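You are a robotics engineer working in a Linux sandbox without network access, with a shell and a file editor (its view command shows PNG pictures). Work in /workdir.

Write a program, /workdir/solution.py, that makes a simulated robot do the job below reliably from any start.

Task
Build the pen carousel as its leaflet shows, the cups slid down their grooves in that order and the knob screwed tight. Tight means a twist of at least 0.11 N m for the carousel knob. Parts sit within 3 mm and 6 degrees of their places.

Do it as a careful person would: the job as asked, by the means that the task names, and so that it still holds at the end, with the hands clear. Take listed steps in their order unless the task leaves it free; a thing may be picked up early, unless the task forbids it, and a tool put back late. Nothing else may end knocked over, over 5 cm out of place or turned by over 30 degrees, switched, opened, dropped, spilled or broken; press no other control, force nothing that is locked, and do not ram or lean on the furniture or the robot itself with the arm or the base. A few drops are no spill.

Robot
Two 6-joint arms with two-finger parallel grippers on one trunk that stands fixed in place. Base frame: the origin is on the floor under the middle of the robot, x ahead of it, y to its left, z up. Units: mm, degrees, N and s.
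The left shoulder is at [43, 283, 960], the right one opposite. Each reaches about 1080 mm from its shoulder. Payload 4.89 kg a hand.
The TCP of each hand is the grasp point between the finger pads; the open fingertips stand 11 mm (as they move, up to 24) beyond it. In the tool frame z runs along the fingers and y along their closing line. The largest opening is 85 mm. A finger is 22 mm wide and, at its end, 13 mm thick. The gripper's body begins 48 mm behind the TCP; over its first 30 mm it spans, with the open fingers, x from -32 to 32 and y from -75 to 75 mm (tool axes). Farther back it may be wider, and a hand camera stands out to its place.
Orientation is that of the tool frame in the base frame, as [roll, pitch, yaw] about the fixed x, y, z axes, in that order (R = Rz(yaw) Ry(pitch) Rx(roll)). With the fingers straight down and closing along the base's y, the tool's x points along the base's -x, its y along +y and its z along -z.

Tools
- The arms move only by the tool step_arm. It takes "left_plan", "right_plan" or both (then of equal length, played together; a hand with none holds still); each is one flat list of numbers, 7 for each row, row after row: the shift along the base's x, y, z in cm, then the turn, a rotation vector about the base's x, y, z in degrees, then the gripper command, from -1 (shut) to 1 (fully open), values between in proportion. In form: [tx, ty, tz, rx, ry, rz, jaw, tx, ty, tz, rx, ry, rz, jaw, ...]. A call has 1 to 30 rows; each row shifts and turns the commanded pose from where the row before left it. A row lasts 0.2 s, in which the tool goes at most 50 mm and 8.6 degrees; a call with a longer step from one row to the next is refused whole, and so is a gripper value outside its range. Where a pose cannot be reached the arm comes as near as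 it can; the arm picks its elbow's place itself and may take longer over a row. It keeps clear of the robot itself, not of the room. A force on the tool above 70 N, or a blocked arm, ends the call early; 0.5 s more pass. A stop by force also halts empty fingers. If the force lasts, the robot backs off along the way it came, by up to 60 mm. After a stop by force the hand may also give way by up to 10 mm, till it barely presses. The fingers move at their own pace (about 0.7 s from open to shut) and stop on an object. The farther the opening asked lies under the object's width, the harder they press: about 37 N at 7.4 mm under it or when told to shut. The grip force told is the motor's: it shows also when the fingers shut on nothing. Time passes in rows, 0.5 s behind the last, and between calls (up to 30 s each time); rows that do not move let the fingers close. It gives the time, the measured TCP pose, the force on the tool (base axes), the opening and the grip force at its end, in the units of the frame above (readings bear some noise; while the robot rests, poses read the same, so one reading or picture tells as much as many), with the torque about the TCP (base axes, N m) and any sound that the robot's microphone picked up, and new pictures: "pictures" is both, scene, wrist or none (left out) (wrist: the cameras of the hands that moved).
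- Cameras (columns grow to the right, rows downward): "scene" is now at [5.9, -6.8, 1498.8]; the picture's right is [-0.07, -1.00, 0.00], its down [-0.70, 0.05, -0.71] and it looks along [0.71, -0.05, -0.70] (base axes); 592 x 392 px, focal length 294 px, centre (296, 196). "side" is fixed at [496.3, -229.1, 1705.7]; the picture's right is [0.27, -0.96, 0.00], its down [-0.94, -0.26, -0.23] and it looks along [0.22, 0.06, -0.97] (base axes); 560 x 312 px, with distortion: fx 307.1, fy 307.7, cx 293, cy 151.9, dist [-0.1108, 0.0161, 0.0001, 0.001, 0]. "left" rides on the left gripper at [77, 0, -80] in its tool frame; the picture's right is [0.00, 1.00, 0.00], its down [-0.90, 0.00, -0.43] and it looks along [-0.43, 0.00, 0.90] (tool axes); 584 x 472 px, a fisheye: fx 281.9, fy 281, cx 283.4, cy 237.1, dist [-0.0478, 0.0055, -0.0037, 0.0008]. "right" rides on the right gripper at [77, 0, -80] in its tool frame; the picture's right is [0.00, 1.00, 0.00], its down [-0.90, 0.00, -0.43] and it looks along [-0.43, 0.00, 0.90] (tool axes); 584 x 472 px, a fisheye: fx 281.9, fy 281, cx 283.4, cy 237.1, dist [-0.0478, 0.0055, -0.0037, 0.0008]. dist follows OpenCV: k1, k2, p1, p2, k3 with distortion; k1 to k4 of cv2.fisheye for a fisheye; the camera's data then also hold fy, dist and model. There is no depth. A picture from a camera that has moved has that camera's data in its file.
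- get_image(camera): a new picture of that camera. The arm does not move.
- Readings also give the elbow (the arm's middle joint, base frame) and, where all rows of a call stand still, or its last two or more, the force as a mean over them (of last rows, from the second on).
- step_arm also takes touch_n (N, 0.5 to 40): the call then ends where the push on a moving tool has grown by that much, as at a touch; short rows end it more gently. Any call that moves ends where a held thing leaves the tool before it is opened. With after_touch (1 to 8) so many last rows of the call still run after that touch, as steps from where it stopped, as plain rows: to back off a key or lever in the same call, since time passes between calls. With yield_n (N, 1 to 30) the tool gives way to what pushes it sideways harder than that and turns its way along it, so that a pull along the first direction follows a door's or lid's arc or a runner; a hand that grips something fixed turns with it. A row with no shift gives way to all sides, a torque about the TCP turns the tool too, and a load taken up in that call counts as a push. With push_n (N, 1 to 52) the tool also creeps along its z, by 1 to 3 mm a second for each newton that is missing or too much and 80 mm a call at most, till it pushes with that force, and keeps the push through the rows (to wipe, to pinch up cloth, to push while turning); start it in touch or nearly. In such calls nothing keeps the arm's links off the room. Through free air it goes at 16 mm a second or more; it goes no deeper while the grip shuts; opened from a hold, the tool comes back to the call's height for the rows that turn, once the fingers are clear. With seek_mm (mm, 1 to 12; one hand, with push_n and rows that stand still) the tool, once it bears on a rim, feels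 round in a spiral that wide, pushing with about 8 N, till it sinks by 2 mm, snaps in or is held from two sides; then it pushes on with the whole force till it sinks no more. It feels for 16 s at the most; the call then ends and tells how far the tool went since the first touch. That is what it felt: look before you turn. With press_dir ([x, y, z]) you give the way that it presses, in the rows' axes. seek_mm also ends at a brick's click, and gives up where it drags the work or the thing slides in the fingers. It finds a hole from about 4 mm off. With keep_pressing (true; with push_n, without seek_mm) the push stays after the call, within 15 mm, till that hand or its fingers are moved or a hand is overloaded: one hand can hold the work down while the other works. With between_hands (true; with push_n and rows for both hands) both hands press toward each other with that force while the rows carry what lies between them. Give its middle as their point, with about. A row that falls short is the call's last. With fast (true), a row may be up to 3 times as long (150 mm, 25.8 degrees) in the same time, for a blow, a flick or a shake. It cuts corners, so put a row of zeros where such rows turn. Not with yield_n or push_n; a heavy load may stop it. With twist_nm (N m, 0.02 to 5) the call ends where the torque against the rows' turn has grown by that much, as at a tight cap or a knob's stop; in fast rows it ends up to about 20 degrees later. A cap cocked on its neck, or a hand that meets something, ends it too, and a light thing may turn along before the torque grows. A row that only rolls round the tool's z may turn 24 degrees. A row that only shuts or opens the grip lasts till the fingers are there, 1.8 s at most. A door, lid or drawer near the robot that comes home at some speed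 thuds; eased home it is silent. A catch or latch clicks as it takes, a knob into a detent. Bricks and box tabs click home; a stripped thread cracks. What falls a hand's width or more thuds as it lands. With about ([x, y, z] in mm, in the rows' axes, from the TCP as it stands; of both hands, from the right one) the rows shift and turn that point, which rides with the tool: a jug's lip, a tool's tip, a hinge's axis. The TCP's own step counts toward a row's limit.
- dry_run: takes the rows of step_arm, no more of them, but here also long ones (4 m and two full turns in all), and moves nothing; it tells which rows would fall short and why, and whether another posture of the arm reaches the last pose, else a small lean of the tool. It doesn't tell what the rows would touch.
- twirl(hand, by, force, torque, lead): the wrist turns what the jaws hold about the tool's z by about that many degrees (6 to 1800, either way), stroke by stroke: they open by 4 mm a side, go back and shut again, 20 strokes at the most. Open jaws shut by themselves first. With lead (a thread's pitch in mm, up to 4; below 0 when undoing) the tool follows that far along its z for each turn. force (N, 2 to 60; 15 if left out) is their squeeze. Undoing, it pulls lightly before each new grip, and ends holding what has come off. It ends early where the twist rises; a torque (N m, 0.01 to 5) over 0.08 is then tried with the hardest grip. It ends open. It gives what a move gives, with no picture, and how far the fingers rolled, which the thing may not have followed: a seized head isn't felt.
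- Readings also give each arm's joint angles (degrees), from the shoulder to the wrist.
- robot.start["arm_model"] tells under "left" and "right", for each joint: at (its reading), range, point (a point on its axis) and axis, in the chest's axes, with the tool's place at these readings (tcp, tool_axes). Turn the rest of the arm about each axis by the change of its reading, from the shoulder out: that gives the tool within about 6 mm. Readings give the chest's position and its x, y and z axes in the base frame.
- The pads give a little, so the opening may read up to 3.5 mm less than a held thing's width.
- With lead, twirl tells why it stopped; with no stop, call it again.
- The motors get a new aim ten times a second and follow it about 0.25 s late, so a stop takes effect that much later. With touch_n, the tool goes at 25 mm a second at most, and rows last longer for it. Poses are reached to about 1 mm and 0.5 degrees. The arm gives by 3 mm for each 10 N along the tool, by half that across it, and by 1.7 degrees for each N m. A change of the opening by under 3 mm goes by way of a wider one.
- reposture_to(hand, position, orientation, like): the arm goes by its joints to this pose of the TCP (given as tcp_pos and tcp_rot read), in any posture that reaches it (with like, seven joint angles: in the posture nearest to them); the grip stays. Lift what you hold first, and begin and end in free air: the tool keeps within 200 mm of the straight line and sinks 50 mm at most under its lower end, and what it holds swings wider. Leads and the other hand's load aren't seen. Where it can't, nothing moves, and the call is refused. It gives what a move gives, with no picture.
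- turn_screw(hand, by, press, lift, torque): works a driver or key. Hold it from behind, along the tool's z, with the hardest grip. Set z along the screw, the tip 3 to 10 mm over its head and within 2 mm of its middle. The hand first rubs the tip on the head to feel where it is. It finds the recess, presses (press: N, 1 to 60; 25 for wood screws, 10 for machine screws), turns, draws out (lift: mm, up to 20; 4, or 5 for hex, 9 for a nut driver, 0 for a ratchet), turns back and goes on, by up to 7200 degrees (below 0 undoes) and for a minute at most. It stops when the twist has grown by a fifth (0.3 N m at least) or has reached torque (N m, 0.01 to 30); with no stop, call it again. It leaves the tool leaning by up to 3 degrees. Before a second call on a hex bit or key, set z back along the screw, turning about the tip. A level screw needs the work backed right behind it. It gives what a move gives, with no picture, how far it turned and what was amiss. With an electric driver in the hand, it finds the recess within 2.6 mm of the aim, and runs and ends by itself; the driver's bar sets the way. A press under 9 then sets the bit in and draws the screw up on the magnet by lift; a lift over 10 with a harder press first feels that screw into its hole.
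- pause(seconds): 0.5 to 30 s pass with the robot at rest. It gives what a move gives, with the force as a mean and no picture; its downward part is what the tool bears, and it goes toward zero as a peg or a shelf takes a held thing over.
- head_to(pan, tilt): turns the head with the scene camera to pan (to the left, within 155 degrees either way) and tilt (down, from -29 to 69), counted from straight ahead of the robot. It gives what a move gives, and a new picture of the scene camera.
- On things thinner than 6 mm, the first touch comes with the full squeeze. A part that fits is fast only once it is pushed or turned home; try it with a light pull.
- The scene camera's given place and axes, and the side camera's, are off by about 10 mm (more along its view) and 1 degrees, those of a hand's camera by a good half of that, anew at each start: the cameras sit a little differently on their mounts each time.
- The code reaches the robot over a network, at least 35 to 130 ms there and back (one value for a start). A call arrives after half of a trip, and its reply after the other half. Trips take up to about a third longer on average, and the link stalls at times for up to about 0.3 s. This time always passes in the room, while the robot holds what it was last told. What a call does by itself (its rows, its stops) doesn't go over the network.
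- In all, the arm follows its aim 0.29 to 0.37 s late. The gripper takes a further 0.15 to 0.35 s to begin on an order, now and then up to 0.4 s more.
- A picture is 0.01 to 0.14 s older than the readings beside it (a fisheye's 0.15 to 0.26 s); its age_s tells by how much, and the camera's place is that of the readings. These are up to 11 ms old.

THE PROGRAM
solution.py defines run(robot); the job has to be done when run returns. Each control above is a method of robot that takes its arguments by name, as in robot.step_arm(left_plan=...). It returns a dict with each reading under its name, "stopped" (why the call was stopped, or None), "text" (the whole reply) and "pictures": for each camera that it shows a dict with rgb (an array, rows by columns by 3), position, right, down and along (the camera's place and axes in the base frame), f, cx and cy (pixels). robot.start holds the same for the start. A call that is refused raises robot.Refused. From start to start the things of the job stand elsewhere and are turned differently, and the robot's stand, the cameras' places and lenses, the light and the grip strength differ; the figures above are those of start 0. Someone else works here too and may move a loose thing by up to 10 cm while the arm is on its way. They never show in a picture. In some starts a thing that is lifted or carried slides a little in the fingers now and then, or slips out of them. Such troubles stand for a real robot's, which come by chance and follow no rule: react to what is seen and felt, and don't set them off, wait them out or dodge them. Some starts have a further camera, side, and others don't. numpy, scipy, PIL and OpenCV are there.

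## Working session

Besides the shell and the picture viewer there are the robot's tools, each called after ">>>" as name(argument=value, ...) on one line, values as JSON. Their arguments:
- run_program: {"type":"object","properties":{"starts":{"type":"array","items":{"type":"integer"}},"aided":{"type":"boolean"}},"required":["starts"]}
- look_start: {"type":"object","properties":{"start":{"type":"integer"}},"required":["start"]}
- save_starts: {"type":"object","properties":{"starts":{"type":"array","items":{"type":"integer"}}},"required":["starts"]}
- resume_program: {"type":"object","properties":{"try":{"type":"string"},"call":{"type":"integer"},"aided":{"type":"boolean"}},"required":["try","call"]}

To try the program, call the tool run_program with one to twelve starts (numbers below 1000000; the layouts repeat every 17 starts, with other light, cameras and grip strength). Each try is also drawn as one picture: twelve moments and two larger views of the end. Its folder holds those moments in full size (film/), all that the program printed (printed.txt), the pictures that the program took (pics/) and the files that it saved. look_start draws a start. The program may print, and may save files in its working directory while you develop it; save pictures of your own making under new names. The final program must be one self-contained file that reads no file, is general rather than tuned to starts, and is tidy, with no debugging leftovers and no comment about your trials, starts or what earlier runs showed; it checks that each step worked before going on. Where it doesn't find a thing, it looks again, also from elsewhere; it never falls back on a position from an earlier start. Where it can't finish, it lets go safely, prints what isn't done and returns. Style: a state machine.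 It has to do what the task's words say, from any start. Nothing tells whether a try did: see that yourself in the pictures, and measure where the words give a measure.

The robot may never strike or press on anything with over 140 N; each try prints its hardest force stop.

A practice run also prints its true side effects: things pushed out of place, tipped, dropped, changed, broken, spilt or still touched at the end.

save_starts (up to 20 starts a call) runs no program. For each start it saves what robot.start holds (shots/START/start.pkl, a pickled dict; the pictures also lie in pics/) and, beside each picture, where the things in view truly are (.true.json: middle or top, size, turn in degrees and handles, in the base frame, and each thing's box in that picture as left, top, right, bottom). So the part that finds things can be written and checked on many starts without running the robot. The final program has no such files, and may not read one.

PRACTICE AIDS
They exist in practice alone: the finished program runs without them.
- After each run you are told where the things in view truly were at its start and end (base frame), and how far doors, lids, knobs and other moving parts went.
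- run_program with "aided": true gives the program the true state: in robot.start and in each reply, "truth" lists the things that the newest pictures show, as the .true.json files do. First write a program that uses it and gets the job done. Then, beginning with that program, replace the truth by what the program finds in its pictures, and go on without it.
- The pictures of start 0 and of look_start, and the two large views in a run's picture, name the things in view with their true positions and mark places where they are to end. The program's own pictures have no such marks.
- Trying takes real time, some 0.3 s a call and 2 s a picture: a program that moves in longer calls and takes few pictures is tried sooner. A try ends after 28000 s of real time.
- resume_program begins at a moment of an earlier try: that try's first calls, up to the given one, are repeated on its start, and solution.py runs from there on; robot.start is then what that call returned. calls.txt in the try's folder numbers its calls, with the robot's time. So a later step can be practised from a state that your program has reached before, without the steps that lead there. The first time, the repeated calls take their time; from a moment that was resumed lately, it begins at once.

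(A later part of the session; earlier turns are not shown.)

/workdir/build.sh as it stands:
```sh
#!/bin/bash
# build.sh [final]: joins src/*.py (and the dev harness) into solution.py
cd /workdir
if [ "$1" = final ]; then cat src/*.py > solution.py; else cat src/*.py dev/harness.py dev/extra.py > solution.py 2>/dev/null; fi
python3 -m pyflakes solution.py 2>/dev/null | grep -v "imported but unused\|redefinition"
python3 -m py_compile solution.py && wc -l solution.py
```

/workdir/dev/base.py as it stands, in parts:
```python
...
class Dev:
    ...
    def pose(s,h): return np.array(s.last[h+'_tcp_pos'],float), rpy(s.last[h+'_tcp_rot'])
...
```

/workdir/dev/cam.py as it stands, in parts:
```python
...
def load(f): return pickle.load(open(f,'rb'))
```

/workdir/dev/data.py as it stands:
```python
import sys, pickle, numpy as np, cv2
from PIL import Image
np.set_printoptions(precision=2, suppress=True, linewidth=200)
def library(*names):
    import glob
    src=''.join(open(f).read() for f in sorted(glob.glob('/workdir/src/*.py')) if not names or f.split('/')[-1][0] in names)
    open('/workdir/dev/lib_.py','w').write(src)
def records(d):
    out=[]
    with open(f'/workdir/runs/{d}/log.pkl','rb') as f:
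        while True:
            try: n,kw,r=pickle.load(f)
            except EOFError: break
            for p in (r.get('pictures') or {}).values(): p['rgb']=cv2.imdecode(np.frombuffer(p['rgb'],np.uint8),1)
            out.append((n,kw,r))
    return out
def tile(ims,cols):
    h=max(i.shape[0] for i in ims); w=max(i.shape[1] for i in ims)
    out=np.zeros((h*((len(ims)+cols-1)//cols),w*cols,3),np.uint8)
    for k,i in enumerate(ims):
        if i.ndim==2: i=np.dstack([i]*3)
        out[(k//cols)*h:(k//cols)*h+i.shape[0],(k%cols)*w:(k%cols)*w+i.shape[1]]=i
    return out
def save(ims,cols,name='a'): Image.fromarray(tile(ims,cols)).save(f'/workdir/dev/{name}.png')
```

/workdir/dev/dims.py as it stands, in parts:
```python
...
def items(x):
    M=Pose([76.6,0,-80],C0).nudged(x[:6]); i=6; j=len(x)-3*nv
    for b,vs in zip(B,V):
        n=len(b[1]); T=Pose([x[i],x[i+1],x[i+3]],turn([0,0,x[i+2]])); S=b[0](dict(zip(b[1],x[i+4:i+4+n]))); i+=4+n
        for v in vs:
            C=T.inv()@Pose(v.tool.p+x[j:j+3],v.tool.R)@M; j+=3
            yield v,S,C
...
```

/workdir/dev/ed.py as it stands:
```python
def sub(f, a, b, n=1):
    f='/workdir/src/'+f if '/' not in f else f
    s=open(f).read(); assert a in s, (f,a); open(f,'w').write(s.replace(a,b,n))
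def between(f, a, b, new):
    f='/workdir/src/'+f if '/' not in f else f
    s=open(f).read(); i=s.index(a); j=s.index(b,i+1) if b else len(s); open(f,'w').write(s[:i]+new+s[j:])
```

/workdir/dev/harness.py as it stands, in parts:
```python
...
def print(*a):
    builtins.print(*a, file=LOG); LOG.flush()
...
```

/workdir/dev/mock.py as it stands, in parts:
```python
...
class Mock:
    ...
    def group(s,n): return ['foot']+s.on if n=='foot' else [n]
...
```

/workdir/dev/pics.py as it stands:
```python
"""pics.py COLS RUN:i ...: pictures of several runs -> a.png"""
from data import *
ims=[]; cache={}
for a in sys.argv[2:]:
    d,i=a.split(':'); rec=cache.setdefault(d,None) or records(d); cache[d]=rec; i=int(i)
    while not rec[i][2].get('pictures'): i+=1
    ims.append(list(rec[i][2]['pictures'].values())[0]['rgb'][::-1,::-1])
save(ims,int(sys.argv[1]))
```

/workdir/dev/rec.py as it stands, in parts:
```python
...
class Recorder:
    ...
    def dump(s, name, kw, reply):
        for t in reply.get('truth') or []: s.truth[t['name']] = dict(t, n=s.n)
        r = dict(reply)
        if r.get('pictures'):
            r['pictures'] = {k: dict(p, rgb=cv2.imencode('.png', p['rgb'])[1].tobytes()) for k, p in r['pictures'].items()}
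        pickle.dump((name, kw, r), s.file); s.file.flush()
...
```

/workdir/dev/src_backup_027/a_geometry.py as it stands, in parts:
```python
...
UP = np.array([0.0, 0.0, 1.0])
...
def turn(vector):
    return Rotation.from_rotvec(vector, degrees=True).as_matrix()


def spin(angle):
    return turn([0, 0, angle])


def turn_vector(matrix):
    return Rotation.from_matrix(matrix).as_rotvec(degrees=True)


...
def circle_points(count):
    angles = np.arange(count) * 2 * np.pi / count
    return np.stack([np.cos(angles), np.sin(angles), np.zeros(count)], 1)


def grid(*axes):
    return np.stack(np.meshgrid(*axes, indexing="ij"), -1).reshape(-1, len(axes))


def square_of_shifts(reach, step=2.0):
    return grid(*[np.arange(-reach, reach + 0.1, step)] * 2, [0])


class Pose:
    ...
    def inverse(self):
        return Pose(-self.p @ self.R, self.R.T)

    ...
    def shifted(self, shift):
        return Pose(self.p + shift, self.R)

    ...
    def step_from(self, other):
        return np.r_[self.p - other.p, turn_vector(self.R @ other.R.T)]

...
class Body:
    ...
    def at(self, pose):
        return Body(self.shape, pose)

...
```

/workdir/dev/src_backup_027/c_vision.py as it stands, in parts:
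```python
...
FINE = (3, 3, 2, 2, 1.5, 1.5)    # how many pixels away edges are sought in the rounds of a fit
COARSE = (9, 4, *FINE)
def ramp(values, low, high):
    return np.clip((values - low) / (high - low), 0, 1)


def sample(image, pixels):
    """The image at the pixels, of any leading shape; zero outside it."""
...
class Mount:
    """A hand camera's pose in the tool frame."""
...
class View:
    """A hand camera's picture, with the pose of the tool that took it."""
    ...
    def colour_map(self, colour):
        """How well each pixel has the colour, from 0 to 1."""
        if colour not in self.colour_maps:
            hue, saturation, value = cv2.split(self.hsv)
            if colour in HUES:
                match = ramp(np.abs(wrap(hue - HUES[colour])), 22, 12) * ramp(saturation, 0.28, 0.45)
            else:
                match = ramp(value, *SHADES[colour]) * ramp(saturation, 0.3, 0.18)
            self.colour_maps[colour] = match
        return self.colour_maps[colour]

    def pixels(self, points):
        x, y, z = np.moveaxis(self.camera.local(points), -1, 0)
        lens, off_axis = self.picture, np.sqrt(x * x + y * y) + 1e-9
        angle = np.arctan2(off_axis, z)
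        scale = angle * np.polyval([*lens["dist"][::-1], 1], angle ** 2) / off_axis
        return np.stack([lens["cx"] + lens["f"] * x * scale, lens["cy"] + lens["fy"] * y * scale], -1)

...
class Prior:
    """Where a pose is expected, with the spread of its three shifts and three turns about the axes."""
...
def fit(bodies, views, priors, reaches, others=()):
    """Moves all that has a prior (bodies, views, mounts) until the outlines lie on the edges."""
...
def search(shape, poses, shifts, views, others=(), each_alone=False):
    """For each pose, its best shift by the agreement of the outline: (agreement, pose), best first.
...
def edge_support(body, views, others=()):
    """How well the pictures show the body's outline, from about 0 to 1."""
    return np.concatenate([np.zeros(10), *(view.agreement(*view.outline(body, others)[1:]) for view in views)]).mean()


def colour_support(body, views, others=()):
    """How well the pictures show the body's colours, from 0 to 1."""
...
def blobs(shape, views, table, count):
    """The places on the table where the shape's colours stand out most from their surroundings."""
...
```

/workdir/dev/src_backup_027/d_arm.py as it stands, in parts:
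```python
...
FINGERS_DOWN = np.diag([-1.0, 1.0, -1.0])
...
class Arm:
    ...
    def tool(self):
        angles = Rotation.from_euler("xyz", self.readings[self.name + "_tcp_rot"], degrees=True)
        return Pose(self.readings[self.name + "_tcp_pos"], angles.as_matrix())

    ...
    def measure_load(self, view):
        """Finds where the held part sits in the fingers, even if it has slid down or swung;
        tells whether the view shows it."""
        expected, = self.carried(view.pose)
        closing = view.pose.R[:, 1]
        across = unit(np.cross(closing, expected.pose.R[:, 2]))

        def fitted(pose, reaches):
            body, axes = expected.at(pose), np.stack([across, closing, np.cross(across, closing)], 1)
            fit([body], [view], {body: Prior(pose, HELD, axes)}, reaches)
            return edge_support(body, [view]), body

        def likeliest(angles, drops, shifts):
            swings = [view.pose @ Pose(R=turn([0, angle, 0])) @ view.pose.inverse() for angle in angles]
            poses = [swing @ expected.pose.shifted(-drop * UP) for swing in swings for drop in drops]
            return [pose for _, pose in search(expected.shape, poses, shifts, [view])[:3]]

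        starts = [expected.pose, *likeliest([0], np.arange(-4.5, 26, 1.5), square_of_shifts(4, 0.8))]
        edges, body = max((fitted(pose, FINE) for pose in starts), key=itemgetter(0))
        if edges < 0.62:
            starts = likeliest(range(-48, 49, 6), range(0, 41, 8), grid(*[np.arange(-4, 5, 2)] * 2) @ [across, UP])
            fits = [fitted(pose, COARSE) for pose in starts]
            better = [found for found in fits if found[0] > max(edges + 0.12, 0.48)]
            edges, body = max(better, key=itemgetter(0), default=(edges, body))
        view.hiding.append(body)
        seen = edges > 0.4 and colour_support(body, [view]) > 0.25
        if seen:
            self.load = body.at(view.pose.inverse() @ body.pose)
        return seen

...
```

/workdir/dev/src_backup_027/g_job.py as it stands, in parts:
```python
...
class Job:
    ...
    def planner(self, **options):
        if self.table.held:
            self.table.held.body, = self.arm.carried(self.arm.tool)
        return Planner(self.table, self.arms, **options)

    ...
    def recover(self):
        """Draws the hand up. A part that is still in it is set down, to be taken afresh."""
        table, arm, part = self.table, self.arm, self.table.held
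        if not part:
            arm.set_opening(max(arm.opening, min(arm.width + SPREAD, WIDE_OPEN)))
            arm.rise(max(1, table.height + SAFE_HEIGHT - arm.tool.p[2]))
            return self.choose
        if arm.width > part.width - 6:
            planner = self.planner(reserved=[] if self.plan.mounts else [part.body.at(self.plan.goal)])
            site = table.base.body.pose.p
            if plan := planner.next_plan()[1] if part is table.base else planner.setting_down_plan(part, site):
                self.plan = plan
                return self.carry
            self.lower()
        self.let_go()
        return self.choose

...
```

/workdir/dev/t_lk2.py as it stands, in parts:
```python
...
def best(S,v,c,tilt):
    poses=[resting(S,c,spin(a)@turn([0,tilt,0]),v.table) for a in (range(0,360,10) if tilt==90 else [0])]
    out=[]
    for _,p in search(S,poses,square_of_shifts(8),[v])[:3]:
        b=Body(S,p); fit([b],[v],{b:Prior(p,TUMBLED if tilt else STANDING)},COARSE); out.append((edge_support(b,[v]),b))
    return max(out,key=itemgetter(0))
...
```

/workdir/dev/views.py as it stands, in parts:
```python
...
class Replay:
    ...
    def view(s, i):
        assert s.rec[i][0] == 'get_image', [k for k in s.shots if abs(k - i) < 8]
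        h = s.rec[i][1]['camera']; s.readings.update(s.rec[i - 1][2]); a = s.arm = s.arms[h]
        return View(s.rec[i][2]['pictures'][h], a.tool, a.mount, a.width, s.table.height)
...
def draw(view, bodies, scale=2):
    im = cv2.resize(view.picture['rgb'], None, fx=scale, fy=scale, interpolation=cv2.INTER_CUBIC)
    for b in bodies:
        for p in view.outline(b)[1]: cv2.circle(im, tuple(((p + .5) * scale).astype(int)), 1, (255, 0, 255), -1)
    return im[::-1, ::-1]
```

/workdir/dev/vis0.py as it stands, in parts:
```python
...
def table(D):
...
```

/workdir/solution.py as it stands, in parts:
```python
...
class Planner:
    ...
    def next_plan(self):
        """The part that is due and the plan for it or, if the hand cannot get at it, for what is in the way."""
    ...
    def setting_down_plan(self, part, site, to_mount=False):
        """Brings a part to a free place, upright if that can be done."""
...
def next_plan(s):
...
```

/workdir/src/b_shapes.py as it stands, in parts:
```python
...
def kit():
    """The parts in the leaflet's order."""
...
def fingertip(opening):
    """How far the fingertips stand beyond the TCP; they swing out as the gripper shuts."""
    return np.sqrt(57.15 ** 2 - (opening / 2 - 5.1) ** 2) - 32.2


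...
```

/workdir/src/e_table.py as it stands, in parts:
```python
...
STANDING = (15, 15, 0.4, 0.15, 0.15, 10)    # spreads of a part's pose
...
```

```bash
cd /workdir; awk '/\] take .* teal cup/{f=1} f' runs/029_start184/trace.txt | cut -c1-190 | head -48; python3 dev/pics.py 3 029_start184:183 029_start184:187 029_start184:196
```

```text
[174 t=318] take right teal cup
   # 175 step_arm 5  [875.6, -161.4, 795.4] F [-0.1, 0.5, -0.1] M [0.0, 0.02, 0.05] 
[178 t=326] carry right teal cup
   load False [ 0.43 -1.  ] at [-0.33 -0.14 67.27] step [ 1.62 -1.14 -0.92  0.26 -0.41  0.68] w 49.8 
   vantage load at [ 765. -197.  837.] goal [692. -61. 760.] from [ 875. -160.  730.]
carry: the teal cup does not sit in the fingers as it did
[183 t=335] recover right teal cup
   plan right teal cup mounts=False cost 0 lean 0->0 roll -9->-6 from [ 765. -197.  837.] to [ 813. -224.  730.] cpu 0.2
[183 t=335] carry right teal cup
[185 t=338] set_down right teal cup
   load True [0.46 0.56] at [-6.73 -4.2  78.9 ] step [ 0.37 -1.19 -0.21  0.26 -0.47  0.16] w 49.8 
   # 188 step_arm 5.0  [806.9, -219.4, 820.8] F [0.4, 0.0, 2.5] M [-0.02, -0.2, -0.01] depth 72.0
   # 189 step_arm 4.0 STOP [807.0, -219.1, 821.0] F [0.7, 0.2, 1.2] M [-0.01, -0.11, -0.05] depth 71.7
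set_down: something is in the way on the table
[189 t=343] recover right teal cup
   plan right teal cup mounts=False cost 1 lean 0->0 roll -9->-33 from [ 814. -224.  742.] to [753. 124. 730.] cpu 0.2
[189 t=343] carry right teal cup
[194 t=352] set_down right teal cup
   load True [0.44 0.66] at [-11.1   -3.3   76.45] step [-0.44  1.99  0.76  1.81  0.17 -0.14] w 49.8 
   # 197 step_arm 5.32 STOP [742.1, 126.9, 821.3] F [-0.3, 0.4, -0.6] M [-0.01, 0.01, 0.02] depth 69.2
set_down: something is in the way on the table
[197 t=356] recover right teal cup
   plan right teal cup mounts=False cost 1 lean 0->1 roll -31->-34 from [753. 123. 745.] to [681. 124. 730.] cpu 0.4
[197 t=356] carry right teal cup
[199 t=359] set_down right teal cup
   load True [0.58 0.75] at [-15.52  -2.17  78.21] step [ 0.48  1.95  0.04 -0.58  1.31 -0.95] w 49.8 
   # 202 step_arm 5.2 STOP [666.3, 128.9, 820.8] F [0.6, 0.2, -0.4] M [0.03, -0.03, 0.0] depth 71.0
set_down: something is in the way on the table
[202 t=362] recover right teal cup
   plan right teal cup mounts=False cost 1 lean 1->1 roll -34->-37 from [683. 126. 743.] to [681. 196. 730.] cpu 0.4
[202 t=362] carry right teal cup
[204 t=365] set_down right teal cup
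   load True [0.82 0.82] at [-21.31   0.26  91.18] step [ 1.92 -0.26 -2.46 -0.7   2.45  0.82] w 49.8 
   # 207 step_arm 5.16  [655.0, 195.9, 830.0] F [-0.7, -0.4, -1.2] M [0.0, 0.01, 0.0] depth 74.8
   # 208 step_arm 4.16  [655.3, 195.0, 818.8] F [-0.4, 0.0, 0.9] M [0.02, -0.06, 0.0] depth 85.1
[210 t=375] seek right ['teal cup']
   seated teal cup False [ 0.06 -1.  ] [ 0.51  0.34 -1.52 -0.78  1.2  -2.08]
   track teal cup True [0.85 0.78] [680.38 194.9  729.63]  [ 1.2 -1.2 -3.  -1.3 -4.7 -7.3 -7.9 -7.1]
   plan right teal cup mounts=True cost 33 lean 0->0 roll -37->-20 from [680. 195. 730.] to [692. -61. 760.] cpu 0.1
[212 t=376] approach right teal cup
   track teal cup True [0.84 0.75] [680.27 194.69 729.75]  [ 1.2 -1.2 -3.8 -1.4 -5.3 -8.4 -9.1 -8.1]
[216 t=380] take right teal cup
   # 217 step_arm 5  [680.6, 194.2, 799.0] F [-0.4, -0.2, -0.5] M [0.0, 0.02, -0.02] 
[222 t=390] carry right teal cup
   load True [0.84 0.8 ] at [-0.59  0.37 69.07] step [-1.99 -0.08  1.68 -0.06  0.34  0.36] w 50.0 
   vantage load at [765.  73. 833.] goal [692. -61. 760.] from [680. 195. 730.]
   track foot True [0.78 0.58] [743.31 -61.3  729.97]  
[229 t=402] mate right teal cup
```

View /workdir/dev/a.png

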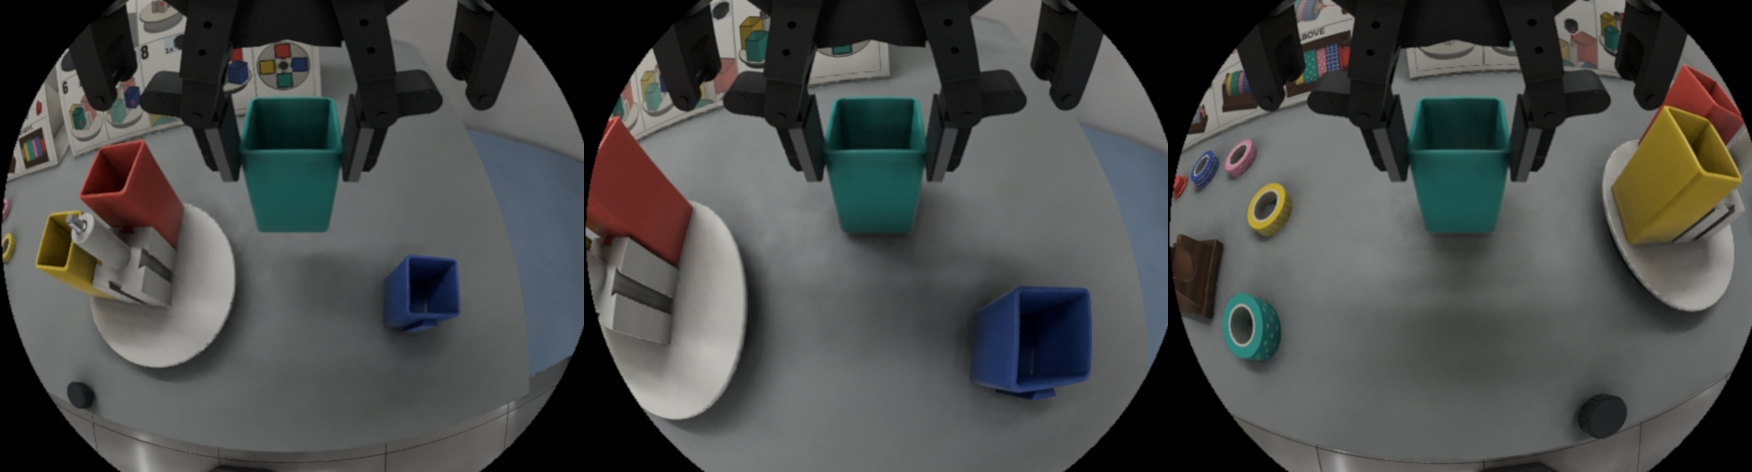

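```bash
cd /workdir; cat dev/t_held.py; ls -la /tmp/held_*; python3 - <<'E'
import re, glob, collections, numpy as np
S=collections.defaultdict(list)
for f in sorted(glob.glob('runs/02[7-9]_*/trace.txt')):
    for l in open(f):
        m=re.match(r'\[\d+ t=\d+\] take \w+ (.*)',l)
        if m: part=m.group(1).strip()
        m=re.match(r'\s+load (\w+) \[(.*?)\] at',l)
        if m: S[part].append(float(m.group(2).split()[0]))
for k,v in S.items(): print(k,len(v),np.sort(v)[:10],np.median(v))
E
```

```text
"""t_held.py HALF [maxslide]: how often measure_load finds the reference after a slide"""
from views import *
import pickle, collections
cv2.setNumThreads(1)
S=pickle.load(open(f'/tmp/held_{sys.argv[1]}.pkl','rb')); rng=np.random.default_rng(1); P={p.name:p for p in kit()}
stats=collections.defaultdict(list); t0=time.process_time()
for s in S:
    part=P[s['name']]; shape=part.plain+tongue_shape(part.colour) if part.is_cup else part.plain
    pic=dict(s['pic'],rgb=cv2.imdecode(np.frombuffer(s['pic']['rgb'],np.uint8),1)); tool=Pose(*s['tool']); ref=Pose(*s['ref'])
    for slide in (0,rng.uniform(3,9),rng.uniform(9,20) if part.name not in('ring','knob') else rng.uniform(3,9)):
        v=View(pic,tool,Mount(Pose(*s['mount'])),s['width'],s['table']); arm=Arm.__new__(Arm)
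        arm.load=Body(shape,tool.inverse()@ref.nudged(np.r_[rng.normal(size=2)*.8,slide+rng.normal()*.7,rng.normal(size=3)*.4]))
        ok=arm.measure_load(v); got=tool@arm.load.pose; d=got.step_from(ref); e=edge_support(Body(shape,got),[View(pic,tool,v.mount,s['width'],s['table'])])
        bad=np.hypot(*d[:2])>1.2 or abs(d[2])>2.5
        stats['cup' if part.is_cup else part.name,'none' if slide==0 else 'small' if slide<9 else 'big'].append((bad,not ok,np.hypot(*d[:2])>5,e-s['e']))
        if (bad or not ok) and len(sys.argv)>2: print(s['run'],s['i'],s['name'],'slide %.0f'%slide,ok,d,'e %.2f ref %.2f'%(e,s['e']))
for k in sorted(stats): a=np.array(stats[k],float); print(k,len(a),'bad %d unseen %d gross %d  de %.3f'%(*a[:,:3].sum(0),a[:,3].mean()))
print('cpu per call %.2f'%((time.process_time()-t0)/len(S)/3))
-rw-r--r-- 1 agent agent 85825473 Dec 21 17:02 /tmp/held_0.pkl
-rw-r--r-- 1 agent agent 79975037 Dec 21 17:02 /tmp/held_1.pkl
ring 76 [0.56 0.56 0.57 0.57 0.58 0.58 0.58 0.59 0.6  0.6 ] 0.67
turntable 78 [0.19 0.45 0.67 0.68 0.68 0.7  0.72 0.72 0.72 0.73] 0.76
red cup 82 [0.69 0.74 0.74 0.74 0.75 0.75 0.75 0.75 0.75 0.75] 0.79
yellow cup 79 [0.76 0.76 0.76 0.77 0.77 0.78 0.78 0.78 0.79 0.79] 0.82
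teal cup 81 [0.43 0.44 0.46 0.58 0.72 0.74 0.74 0.74 0.75 0.75] 0.79
blue cup 73 [0.46 0.47 0.68 0.72 0.73 0.73 0.74 0.74 0.74 0.74] 0.79
knob 72 [0.41 0.44 0.44 0.44 0.45 0.45 0.46 0.46 0.47 0.48] 0.53
foot 10 [0.62 0.63 0.66 0.67 0.74 0.74 0.75 0.77 0.78 0.8 ] 0.74
```

```bash
cd /workdir; for f in runs/02[4-9]_*/trace.txt; do awk -v f=$f '/^\[[0-9]+ t=/{s=$0} /^   load/{split($0,a,"["); split(a[2],b," "); if (s !~ /knob|ring/ && b[1]+0<0.62) print substr(f,6,12), s, $0}' $f; done | cut -c1-200
```

```text
025_start137 [87 t=164] carry left turntable    load True [0.46 0.74] at [ -9.91  -0.36 117.88] step [ 4.25  4.41 -8.61 -1.09  0.32 -0.52] w 21.9 
026_start140 [203 t=338] carry right teal cup    load False [ 0.28 -1.  ] at [-0.36 -0.12 75.77] step [-0.16 -0.38  0.26 -0.7   0.21 -0.91] w 2.8 
026_start144 [106 t=183] carry right turntable    load False [ 0.42 -1.  ] at [-34.69   0.01  91.64] step [ 0.14 -1.54  4.03 -0.2   0.16 -0.17] w 20.5 
026_start144 [115 t=204] set_down right turntable    load False [ 0.45 -1.  ] at [-34.69   0.01  91.64] step [ 0.4  -0.62  2.82  0.1  -0.14 -0.15] w 20.5 
026_start144 [223 t=374] carry right teal cup    load True [0.47 0.53] at [ 15.74  -0.66 110.59] step [ 1.34 -4.33 -0.83 -1.5   0.08  0.42] w 50.2 
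026_start144 [233 t=394] set_down right teal cup    load True [0.47 0.61] at [ 17.01  -0.03 111.5 ] step [-2.52  3.1  -1.63  2.22  1.52  0.32] w 50.2 
028_start163 [110 t=197] carry right turntable    load False [ 0.19 -1.  ] at [ 0.26  0.07 98.15] step [ 0.2   0.29  1.3   0.57 -0.18 -0.52] w 20.6 
028_start163 [117 t=210] set_down right turntable    load True [0.45 0.56] at [ -0.75   0.45 118.95] step [ 2.24 -0.52 -6.42 -3.31  0.44  6.15] w 20.6 
029_start182 [263 t=460] carry right blue cup    load True [0.46 0.5 ] at [14.85 -0.05 92.03] step [-1.84  1.16  0.72 -0.08  0.52  1.21] w 50.2 
029_start182 [273 t=478] set_down right blue cup    load True [0.47 0.7 ] at [14.06 -0.2  86.89] step [-1.56  0.6   2.28 -0.06  0.53  0.3 ] w 50.2 
029_start184 [178 t=326] carry right teal cup    load False [ 0.43 -1.  ] at [-0.33 -0.14 67.27] step [ 1.62 -1.14 -0.92  0.26 -0.41  0.68] w 49.8 
029_start184 [185 t=338] set_down right teal cup    load True [0.46 0.56] at [-6.73 -4.2  78.9 ] step [ 0.37 -1.19 -0.21  0.26 -0.47  0.16] w 49.8 
029_start184 [194 t=352] set_down right teal cup    load True [0.44 0.66] at [-11.1   -3.3   76.45] step [-0.44  1.99  0.76  1.81  0.17 -0.14] w 49.8 
029_start184 [199 t=359] set_down right teal cup    load True [0.58 0.75] at [-15.52  -2.17  78.21] step [ 0.48  1.95  0.04 -0.58  1.31 -0.95] w 49.8 
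```

```bash
cd /workdir; cat > /tmp/v4.py <<'E'
import sys; sys.path.insert(0,'/workdir/dev')
from views import *
import pickle
cases=[('025_start137',87,'turntable'),('026_start144',106,'turntable'),('026_start144',223,'teal cup'),('028_start163',110,'turntable'),('029_start182',263,'blue cup'),('029_start182',273,'blue cup'),('029_start184',178,'teal cup'),('029_start184',194,'teal cup')]
ims=[]; out=[]
for run,n,name in cases:
    R=Replay(run); i=[k for k in R.shots if k>n][0]; v=R.view(i); part=R.part[name]; best=[]
    poses=[v.pose@Pose([x,0,z],FINGERS_DOWN@spin(a)) for x in range(-40,41,4) for z in np.arange(-4,44,4)+part.grip+10 for a in ((0,) if part.is_cup else range(0,90,10))]
    for sc,p in search(part.plain,poses,square_of_shifts(2),[v])[:8]:
        b=Body(part.plain,p); fit([b],[v],{b:Prior(p,(4,4,4,4,4,4))},COARSE); best.append((edge_support(b,[v]),b))
    e,b=max(best,key=itemgetter(0)); L=v.pose.inverse()@b.pose
    print(run,i,name,'%.2f'%e,L.p,'rot',turn_vector(L.R@FINGERS_DOWN),'nominal z',part.grip+fingertip(part.width)-part.depth)
    ims.append(cv2.resize(draw(v,[b],2),None,fx=.4,fy=.4,interpolation=cv2.INTER_AREA))
    out.append(dict(run=run,i=i,name=name,pic=v.picture,tool=(v.pose.p,v.pose.R),mount=(v.mount.pose.p,v.mount.pose.R),width=R.arm.width,table=v.table,load=(L.p,L.R),e=e))
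pickle.dump(out,open('/tmp/slid.pkl','wb'))
from PIL import Image
Image.fromarray(np.vstack([np.hstack(ims[k:k+4]) for k in (0,4)])).save('/workdir/dev/a.png')
E
python3 /tmp/v4.py
```

```text
025_start137 94 turntable 0.81 [ -9.9   -0.36 117.91] rot [  0.45  -0.29 -17.34] nominal z 98.67497252746588
026_start144 113 turntable 0.36 [-43.37   0.48 111.18] rot [  1.91  -4.68 -27.53] nominal z 98.67497252746588
026_start144 230 teal cup 0.81 [13.35 -0.99 94.61] rot [ 0.7  -0.9   0.39] nominal z 67.44729722921743
028_start163 115 turntable 0.78 [ -0.71   0.53 118.85] rot [0.04 0.81 0.48] nominal z 98.67497252746588
029_start182 270 blue cup 0.81 [12.02  0.12 76.48] rot [ 0.03 -2.2  -0.15] nominal z 55.447297229217426
029_start182 275 blue cup 0.81 [11.56  0.69 78.38] rot [-0.79 -1.97 -0.54] nominal z 55.447297229217426
029_start184 183 teal cup 0.82 [-21.66  -0.25  91.28] rot [0.43 2.54 0.2 ] nominal z 67.44729722921743
029_start184 196 teal cup 0.81 [-21.41   0.28  91.4 ] rot [ 0.03  2.72 -0.28] nominal z 67.44729722921743
```

View /workdir/dev/a.png

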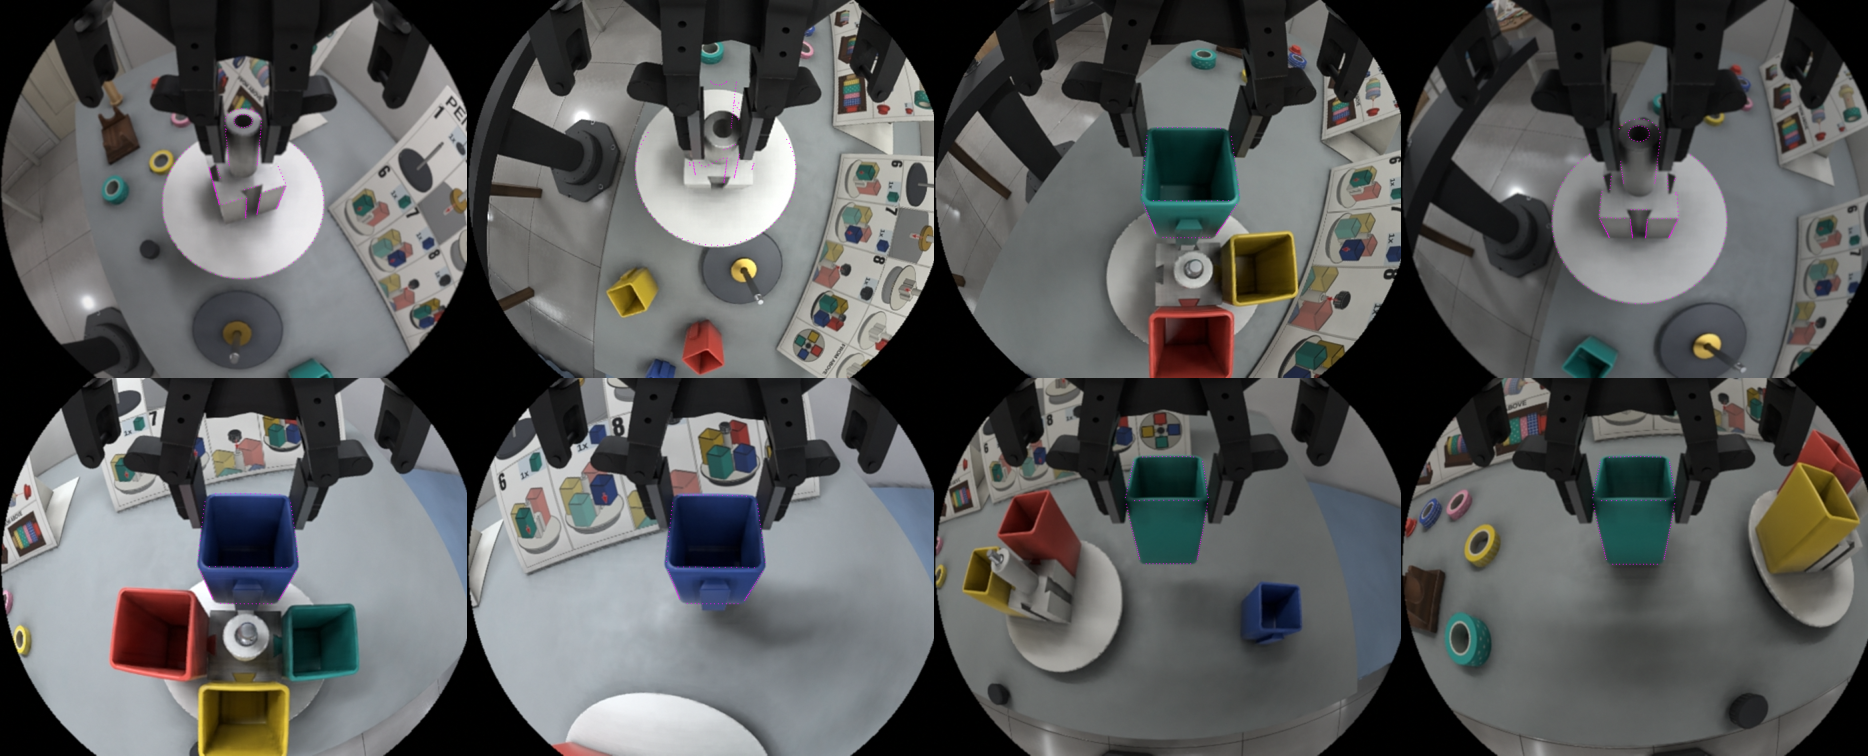

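```bash
cd /workdir; PYTHONPATH=dev python3 - <<'E'
from ed import *
between('d_arm.py', '''        def likeliest(angles''', '''            fits = [fitted''', '''        def likeliest(swings, drops, slips, shifts):
            poses = [view.pose @ Pose(R=turn([0, swing, 0])) @ view.pose.inverse()
                     @ expected.pose.shifted(slip * across - drop * UP) for swing, drop, slip in grid(swings, drops, slips)]
            return [pose for _, pose in search(expected.shape, poses, shifts, [view])[:3]]

        starts = [expected.pose, *likeliest([0], np.arange(-4.5, 26, 1.5), [0], square_of_shifts(4, 0.8))]
        edges, body = max((fitted(pose, FINE) for pose in starts), key=itemgetter(0))
        if edges < 0.62:
            shifts = grid(*[np.arange(-4, 4.1)] * 2) @ [across, UP]
            starts = (likeliest(range(-48, 49, 6), range(0, 41, 8), [0], shifts)
                      + likeliest([0], range(0, 33, 4), range(-24, 25, 6), shifts))
''')
sub('d_arm.py', 'even if it has slid down or swung;', 'even if it has slid or swung;')
E
cat > dev/t_slid.py <<'E'
from views import *
import pickle
P={p.name:p for p in kit()}
for s in pickle.load(open('/tmp/slid.pkl','rb')):
    part=P[s['name']]; tool=Pose(*s['tool']); ref=Pose(*s['load'])
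    for k in range(2):
        v=View(s['pic'],tool,Mount(Pose(*s['mount'])),s['width'],s['table']); arm=Arm.__new__(Arm)
        yaw=turn_vector(ref.R@FINGERS_DOWN)[2]*(s['e']>.6)
        arm.load=Body(part.plain,Pose([k*1.5,0,part.grip+fingertip(part.width)-part.depth+k],spin(yaw)@FINGERS_DOWN))
        t=time.process_time(); ok=arm.measure_load(v); print(s['run'],s['name'],ok,arm.load.pose.step_from(ref),'%.2f'%edge_support(arm.load.at(tool@arm.load.pose),[View(s['pic'],tool,v.mount,s['width'],s['table'])]),'%.1fs'%(time.process_time()-t))
E
cd dev; python3 t_slid.py; (python3 t_held.py 0 > /tmp/h0.txt & python3 t_held.py 1 > /tmp/h1.txt; wait); cat /tmp/h0.txt /tmp/h1.txt
```

```text
025_start137 turntable True [ 0.01  0.   -0.01 -0.01 -0.01  0.02] 0.81 0.4s
025_start137 turntable True [ 0.03 -0.   -0.05 -0.02 -0.02  0.07] 0.81 0.4s
026_start144 turntable True [  1.28  -0.33  -0.24  -6.87 -15.81  27.29] 0.57 1.5s
026_start144 turntable True [  1.42  -0.34   0.25  -7.14 -16.93  27.4 ] 0.74 1.5s
026_start144 teal cup True [-0.03  0.05  0.01 -0.05 -0.01 -0.02] 0.80 1.3s
026_start144 teal cup True [-0.03  0.04  0.01 -0.05 -0.01 -0.02] 0.80 1.3s
028_start163 turntable True [ 0.   -0.   -0.01  0.   -0.    0.01] 0.78 0.4s
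028_start163 turntable True [ 0.01 -0.   -0.   -0.    0.    0.01] 0.78 0.4s
029_start182 blue cup True [ 0.28 -0.02  1.74  0.    0.7  -0.03] 0.80 1.2s
029_start182 blue cup True [ 0.29  0.01  1.75 -0.02  0.71 -0.05] 0.80 1.2s
029_start182 blue cup True [ 0.12 -0.29 -0.26  0.4   0.01  0.27] 0.81 1.2s
029_start182 blue cup True [ 0.1  -0.28 -0.18  0.37  0.02  0.27] 0.81 1.2s
029_start184 teal cup True [ 0.03  0.03 -0.08 -0.01 -0.02 -0.08] 0.82 1.3s
029_start184 teal cup True [ 0.02  0.05 -0.07 -0.03 -0.02 -0.06] 0.82 1.2s
029_start184 teal cup True [ 0.01 -0.   -0.03  0.   -0.01 -0.01] 0.81 1.2s
029_start184 teal cup True [ 0.   -0.01 -0.02  0.01 -0.01  0.02] 0.81 1.2s
('cup', 'big') 138 bad 4 unseen 0 gross 0  de 0.000
('cup', 'none') 138 bad 2 unseen 0 gross 0  de 0.000
('cup', 'small') 138 bad 3 unseen 0 gross 0  de 0.000
('knob', 'none') 34 bad 0 unseen 0 gross 0  de 0.002
('knob', 'small') 68 bad 0 unseen 0 gross 0  de 0.002
('ring', 'none') 34 bad 0 unseen 0 gross 0  de 0.004
('ring', 'small') 68 bad 0 unseen 0 gross 0  de 0.005
('turntable', 'big') 34 bad 0 unseen 0 gross 0  de -0.000
('turntable', 'none') 34 bad 0 unseen 0 gross 0  de 0.000
('turntable', 'small') 34 bad 0 unseen 0 gross 0  de 0.001
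cpu per call 0.45
('cup', 'big') 131 bad 7 unseen 0 gross 0  de 0.001
('cup', 'none') 131 bad 4 unseen 0 gross 0  de 0.001
('cup', 'small') 131 bad 6 unseen 0 gross 0  de 0.000
('knob', 'none') 30 bad 0 unseen 0 gross 0  de 0.002
('knob', 'small') 60 bad 0 unseen 0 gross 0  de 0.002
('ring', 'none') 33 bad 0 unseen 0 gross 0  de 0.005
('ring', 'small') 66 bad 0 unseen 0 gross 0  de 0.006
('turntable', 'big') 31 bad 0 unseen 0 gross 0  de -0.000
('turntable', 'none') 31 bad 0 unseen 0 gross 0  de 0.000
('turntable', 'small') 31 bad 0 unseen 0 gross 0  de -0.000
cpu per call 0.44
```

```bash
cd /workdir; python3 - <<'E'
import re, glob, collections, numpy as np
S=collections.defaultdict(list)
for f in sorted(glob.glob('runs/02[5-9]_*/trace.txt')):
    for l in open(f):
        m=re.match(r'\s+(seated|track|load) (.*?) ?(True|False) \[(.*?)\]',l)
        if m:
            e,c=map(float,m.group(4).split())
            if e>0.45 and c>=0: S[m.group(1),m.group(2) if 'cup' not in m.group(2) else 'cup'].append((e,c))
for k,v in sorted(S.items()):
    v=np.array(v); print(k,len(v),'edge',np.sort(v[:,0])[:6],'colour',np.sort(v[:,1])[:8],np.median(v[:,1]))
E
grep -h -B1 -A4 "seated ring False \[0" runs/029_start183/trace.txt runs/028_start166/trace.txt | cut -c1-150
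```

```text
('load', '') 910 edge [0.46 0.46 0.46 0.46 0.46 0.46] colour [0.39 0.4  0.44 0.47 0.48 0.49 0.5  0.51] 0.8
('seated', 'cup') 245 edge [0.47 0.7  0.74 0.74 0.75 0.75] colour [0.48 0.57 0.58 0.6  0.61 0.61 0.64 0.64] 0.73
('seated', 'ring') 67 edge [0.7  0.71 0.71 0.71 0.73 0.73] colour [0.19 0.21 0.22 0.23 0.27 0.27 0.27 0.29] 0.88
('seated', 'turntable') 60 edge [0.67 0.71 0.71 0.71 0.72 0.72] colour [0.44 0.48 0.48 0.49 0.49 0.49 0.49 0.5 ] 0.605
('track', 'cup') 518 edge [0.56 0.62 0.66 0.69 0.7  0.7 ] colour [0.45 0.55 0.55 0.55 0.55 0.57 0.6  0.6 ] 0.8
('track', 'foot') 884 edge [0.52 0.52 0.53 0.53 0.53 0.53] colour [0.28 0.3  0.31 0.32 0.34 0.34 0.35 0.35] 0.62
('track', 'knob') 291 edge [0.58 0.61 0.62 0.62 0.62 0.63] colour [0.49 0.54 0.55 0.56 0.56 0.58 0.58 0.59] 0.79
('track', 'ring') 67 edge [0.64 0.69 0.7  0.71 0.72 0.73] colour [0.55 0.82 0.83 0.83 0.83 0.84 0.84 0.84] 0.88
('track', 'turntable') 65 edge [0.67 0.67 0.68 0.68 0.69 0.71] colour [0.38 0.43 0.5  0.52 0.52 0.53 0.54 0.54] 0.68
[68 t=138] seek right ['ring']
   seated ring False [0.8  0.22] [-0.23  0.09  0.67  0.03 -0.27 -0.01]
   track ring False [-0.01 -1.  ] [789.59 -98.96 805.57]  
   locate ring False
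   seated ring True [0.81 0.52] [ 0.09  0.24  0.22 -0.43 -0.46 -0.01]
The ring is in its place.
--
[73 t=138] seek right ['ring']
   seated ring False [0.78 0.23] [ 0.07 -0.22  0.61  0.03 -0.33  0.  ]
   track ring False [-0. -1.] [789.41 -99.67 805.06]  
   locate ring False
   seated ring True [0.8  0.53] [ 0.32  0.07  0.14 -0.24 -0.17 -0.  ]
The ring is in its place.
```

```bash
cd /workdir; grep -H "seated ring .* \[0\.[0-9 ]* 0\.[123]" runs/02[4-9]*/trace.txt | cut -c1-90; cat > /tmp/v5.py <<'E'
import sys; sys.path.insert(0,'/workdir/dev')
from views import *
from PIL import Image
ims=[]
for run,n in (('029_start183',68),('028_start166',73)):
    R=Replay(run); i=[k for k in R.shots if k>n][0]; v=R.view(i); p=R.table.base.body.pose.p+20*UP
    u=v.pixels(p[None])[0].astype(int); s=np.s_[u[1]-50:u[1]+50,u[0]-50:u[0]+50]
    ims+= [cv2.resize(v.picture['rgb'][s],None,fx=4,fy=4,interpolation=cv2.INTER_CUBIC), cv2.resize(np.dstack([(v.colour_map('brass')[s]*255).astype(np.uint8)]*3),None,fx=4,fy=4)]
    print(sample(v.hsv, v.pixels(p+4.7*UP+14*circle_points(8))))
Image.fromarray(np.hstack(ims)).save('/workdir/dev/a.png')
E
python3 /tmp/v5.py
```

```text
runs/024_start118/trace.txt:   seated ring False [0.74 0.16] [-0.42 -0.26  0.48 -0.01 -0.0
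runs/025_start132/trace.txt:   seated ring False [0.78 0.21] [-0.33  0.25  0.61  0.01 -0.1
runs/026_start141/trace.txt:   seated ring True [0.71 0.87] [0.12 0.36 0.02 0.08 0.04 0.  
runs/026_start148/trace.txt:   seated ring False [0.77 0.19] [-0.26  0.11  0.79  0.04  0.0
runs/026_start149/trace.txt:   seated ring True [0.82 0.39] [-0.2   0.17  0.16 -0.04 -0.22
runs/027_start153/trace.txt:   seated ring True [0.76 0.89] [0.38 0.26 0.19 0.06 0.18 0.  
runs/027_start157/trace.txt:   seated ring True [0.8  0.38] [-0.12  0.02  0.67 -0.09 -0.2 
runs/027_start160/trace.txt:   seated ring True [0.8  0.29] [-0.25  0.03  0.46  0.05 -0.29
runs/028_start165/trace.txt:   seated ring True [0.79 0.27] [ 0.1  -0.09  0.37  0.1   0.21
runs/028_start166/trace.txt:   seated ring False [0.78 0.23] [ 0.07 -0.22  0.61  0.03 -0.3
runs/029_start174/trace.txt:   seated ring True [0.78 0.27] [-0.17  0.08  1.08 -0.03 -0.1 
runs/029_start182/trace.txt:   seated ring True [0.78 0.27] [-0.18  0.29  0.1  -0.04 -0.05
runs/029_start183/trace.txt:   seated ring False [0.8  0.22] [-0.23  0.09  0.67  0.03 -0.2
[[49.17  0.26  1.9 ]
 [33.17  0.43  0.58]
 [27.21  0.09  1.9 ]
 [ 5.95  0.05  1.9 ]
 [48.9   0.25  1.9 ]
 [50.58  0.41  1.9 ]
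 [13.11  0.06  1.9 ]
 [43.75  0.17  1.9 ]]
[[192.24   0.03   1.74]
 [ 34.28   0.45   0.6 ]
 [129.06   0.02   1.72]
 [ 80.31   0.08   1.73]
 [ 67.54   0.19   1.73]
 [ 42.94   0.6    1.51]
 [209.75   0.05   1.77]
 [211.52   0.05   1.78]]
```

View /workdir/dev/a.png

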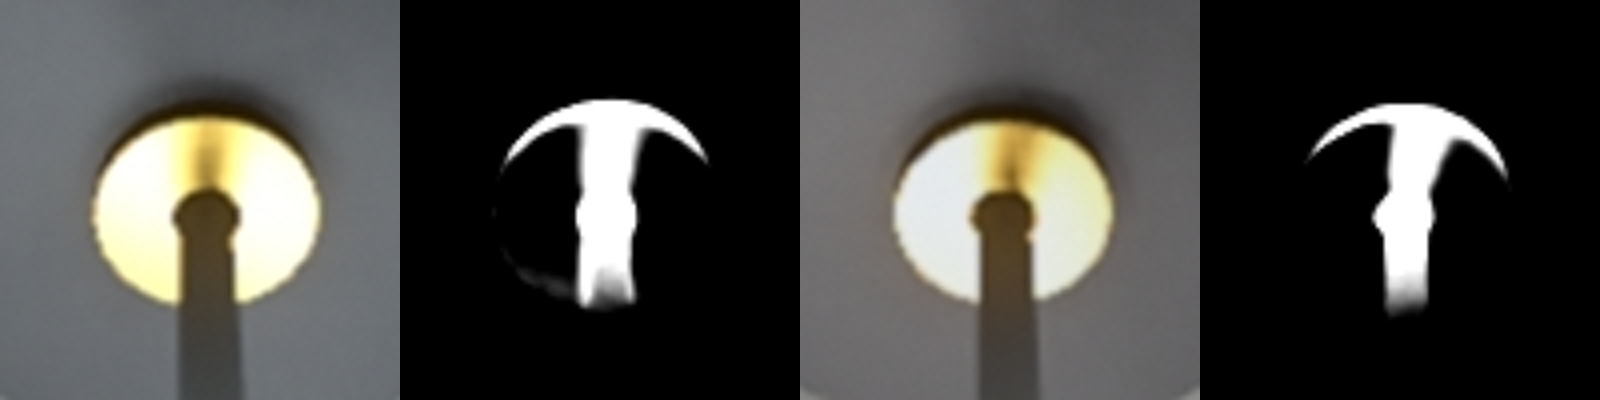

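```bash
cd /workdir; PYTHONPATH=dev python3 - <<'E'
from ed import *
sub('c_vision.py', '''            self.colour_maps[colour] = match
''', '''            glare = 0.35 * ramp(value, 1.4, 1.6) * (colour == "brass")
            self.colour_maps[colour] = np.maximum(match, glare)
''')
sub('c_vision.py', '''"""How well each pixel has the colour, from 0 to 1."""''', '''"""How well each pixel has the colour, from 0 to 1. Brass may also mirror the lamp."""''')
E
cat > /tmp/v6.py <<'E'
import sys; sys.path.insert(0,'/workdir/dev')
from views import *
for run,n in (('029_start183',68),('028_start166',73),('024_start118',None),('026_start148',None),('025_start132',None)):
    L=open(f'/workdir/runs/{run}/trace.txt').read().split('\n'); k=[j for j,l in enumerate(L) if 'seated ring False [0.7' in l or 'seated ring False [0.8' in l][0]
    n=int([l for l in L[:k] if l.startswith('[')][-1][1:].split()[0]); R=Replay(run); i=[k for k in R.shots if k>n][0]; v=R.view(i)
    ring=R.part['ring']; p0=ring.body.pose.p.copy(); b=Body(ring.plain,Pose(R.table.base.body.pose.p+16*UP)); fit([b],[v],{b:Prior(b.pose,STANDING)},COARSE,[R.table.base.body])
    print(run,p0,'%.2f %.2f'%(edge_support(b,[v],[R.table.base.body]),colour_support(b,[v],[R.table.base.body])), v.colour_map('brass').dtype, blobs(ring.plain,[R.view(j) for j in R.shots[:10]],R.table.height,4).round().tolist())
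E
python3 /tmp/v6.py
```

```text
029_start183 [951.69 -18.88 730.28] 0.80 0.43 float32 [[954.0, -20.0, 730.0], [828.0, 304.0, 730.0], [729.0, -389.0, 730.0], [864.0, 43.0, 730.0]]
028_start166 [951.38 -18.86 729.75] 0.78 0.40 float32 [[954.0, -20.0, 730.0], [828.0, 304.0, 730.0], [729.0, -389.0, 730.0], [864.0, 43.0, 730.0]]
024_start118 [ 921.69 -201.21  730.38] 0.74 0.22 float32 [[918.0, -200.0, 730.0], [918.0, -308.0, 730.0], [828.0, 205.0, 730.0], [1053.0, 232.0, 730.0]]
026_start148 [ 905.69 -113.33  729.35] 0.77 0.31 float32 [[909.0, -110.0, 729.0], [657.0, -227.0, 729.0], [783.0, 304.0, 729.0], [891.0, 79.0, 729.0]]
025_start132 [951.63 -18.61 729.83] 0.80 0.41 float32 [[954.0, -20.0, 730.0], [729.0, -389.0, 730.0], [828.0, 304.0, 730.0], [873.0, 43.0, 730.0]]
```

```bash
cd /workdir; sed -i 's/glare = 0.35 \* ramp(value, 1.4, 1.6)/glare = 0.35 * ramp(value, 1.15, 1.4)/' src/c_vision.py; python3 /tmp/v6.py
```

```text
029_start183 [951.69 -18.88 730.28] 0.80 0.44 float32 [[954.0, -20.0, 730.0], [828.0, 304.0, 730.0], [729.0, -389.0, 730.0], [837.0, 52.0, 730.0]]
028_start166 [951.38 -18.86 729.75] 0.78 0.44 float32 [[954.0, -20.0, 730.0], [828.0, 304.0, 730.0], [729.0, -389.0, 730.0], [828.0, 151.0, 730.0]]
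024_start118 [ 921.69 -201.21  730.38] 0.74 0.37 float32 [[918.0, -200.0, 730.0], [918.0, -308.0, 730.0], [828.0, 205.0, 730.0], [810.0, 16.0, 730.0]]
026_start148 [ 905.69 -113.33  729.35] 0.77 0.40 float32 [[909.0, -110.0, 729.0], [657.0, -227.0, 729.0], [783.0, 304.0, 729.0], [774.0, 124.0, 729.0]]
025_start132 [951.63 -18.61 729.83] 0.80 0.44 float32 [[954.0, -20.0, 730.0], [729.0, -389.0, 730.0], [828.0, 304.0, 730.0], [828.0, 151.0, 730.0]]
```

```bash
cd /workdir; PYTHONPATH=dev python3 - <<'E'
from ed import *
sub('g_job.py', '''            site = table.base.body.pose.p
            if plan := planner.next_plan()[1] if part is table.base else planner.setting_down_plan(part, site):
                self.plan = plan
''', '''            if part is table.base:
                plan = planner.next_plan()[1]
            else:
                plan = planner.setting_down_plan(part, table.base.body.pose.p)
            if plan:
                self.plan = plan
''')
E
./build.sh final; awk 'length>120{print FILENAME":"FNR": "length": "$0}' src/*.py; python3 - <<'E'
import ast,re,collections
src=open('/workdir/solution.py').read(); t=ast.parse(src)
names=collections.Counter(re.findall(r'[A-Za-z_]\w*',src))
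defs=set()
for n in ast.walk(t):
    if isinstance(n,(ast.FunctionDef,ast.ClassDef)): defs.add(n.name)
    if isinstance(n,ast.Name) and isinstance(n.ctx,ast.Store): defs.add(n.id)
    if isinstance(n,ast.Attribute) and isinstance(n.ctx,ast.Store): defs.add(n.attr)
    if isinstance(n,ast.alias): defs.add(n.asname or n.name)
    if isinstance(n,ast.arg): defs.add(n.arg)
print([d for d in defs if names[d]<2])
for f in ast.walk(t):
    if isinstance(f,ast.FunctionDef):
        st={n.id for n in ast.walk(f) if isinstance(n,ast.Name) and isinstance(n.ctx,ast.Store)}|{a.arg for a in f.args.args}
        ld={n.id for n in ast.walk(f) if isinstance(n,ast.Name) and isinstance(n.ctx,ast.Load)}
        if st-ld-{'_','self'}: print(f.name,st-ld-{'_','self'})
E
```

```text
1923 solution.py
src/b_shapes.py:129: 121:             Part("turntable", turntable_shape(), 90, 2 * SLEEVE_RADIUS, SLEEVE_TOP - 18, 20, POST_TOP, Pose(plate * UP)),
src/d_arm.py:159: 124:                      @ expected.pose.shifted(slip * across - drop * UP) for swing, drop, slip in grid(swings, drops, slips)]
src/e_table.py:242: 121:                 part.lost = search(part.body.shape, [part.body.pose], square_of_shifts(3, 1), [view], others)[0][0] < 0.3
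src/f_plan.py:227: 123:                 takings.append((effort(arm, tool, hover(part, tool)) + 10 * (not sees_tongue) + 3 * arm.parked, arm, grip))
src/f_plan.py:294: 125:     legs = [arm.line(start, low[0], stride), low, arm.line(low[-1], high[0], stride), high, arm.line(high[-1], goal, stride)]
src/f_plan.py:300: 123:     return sum(np.linalg.norm(b.step_from(a)) * table.peril(load) for a, b in zip(leg, leg[1:]) for load in arm.carried(b))
['__matmul__', '__add__']
```

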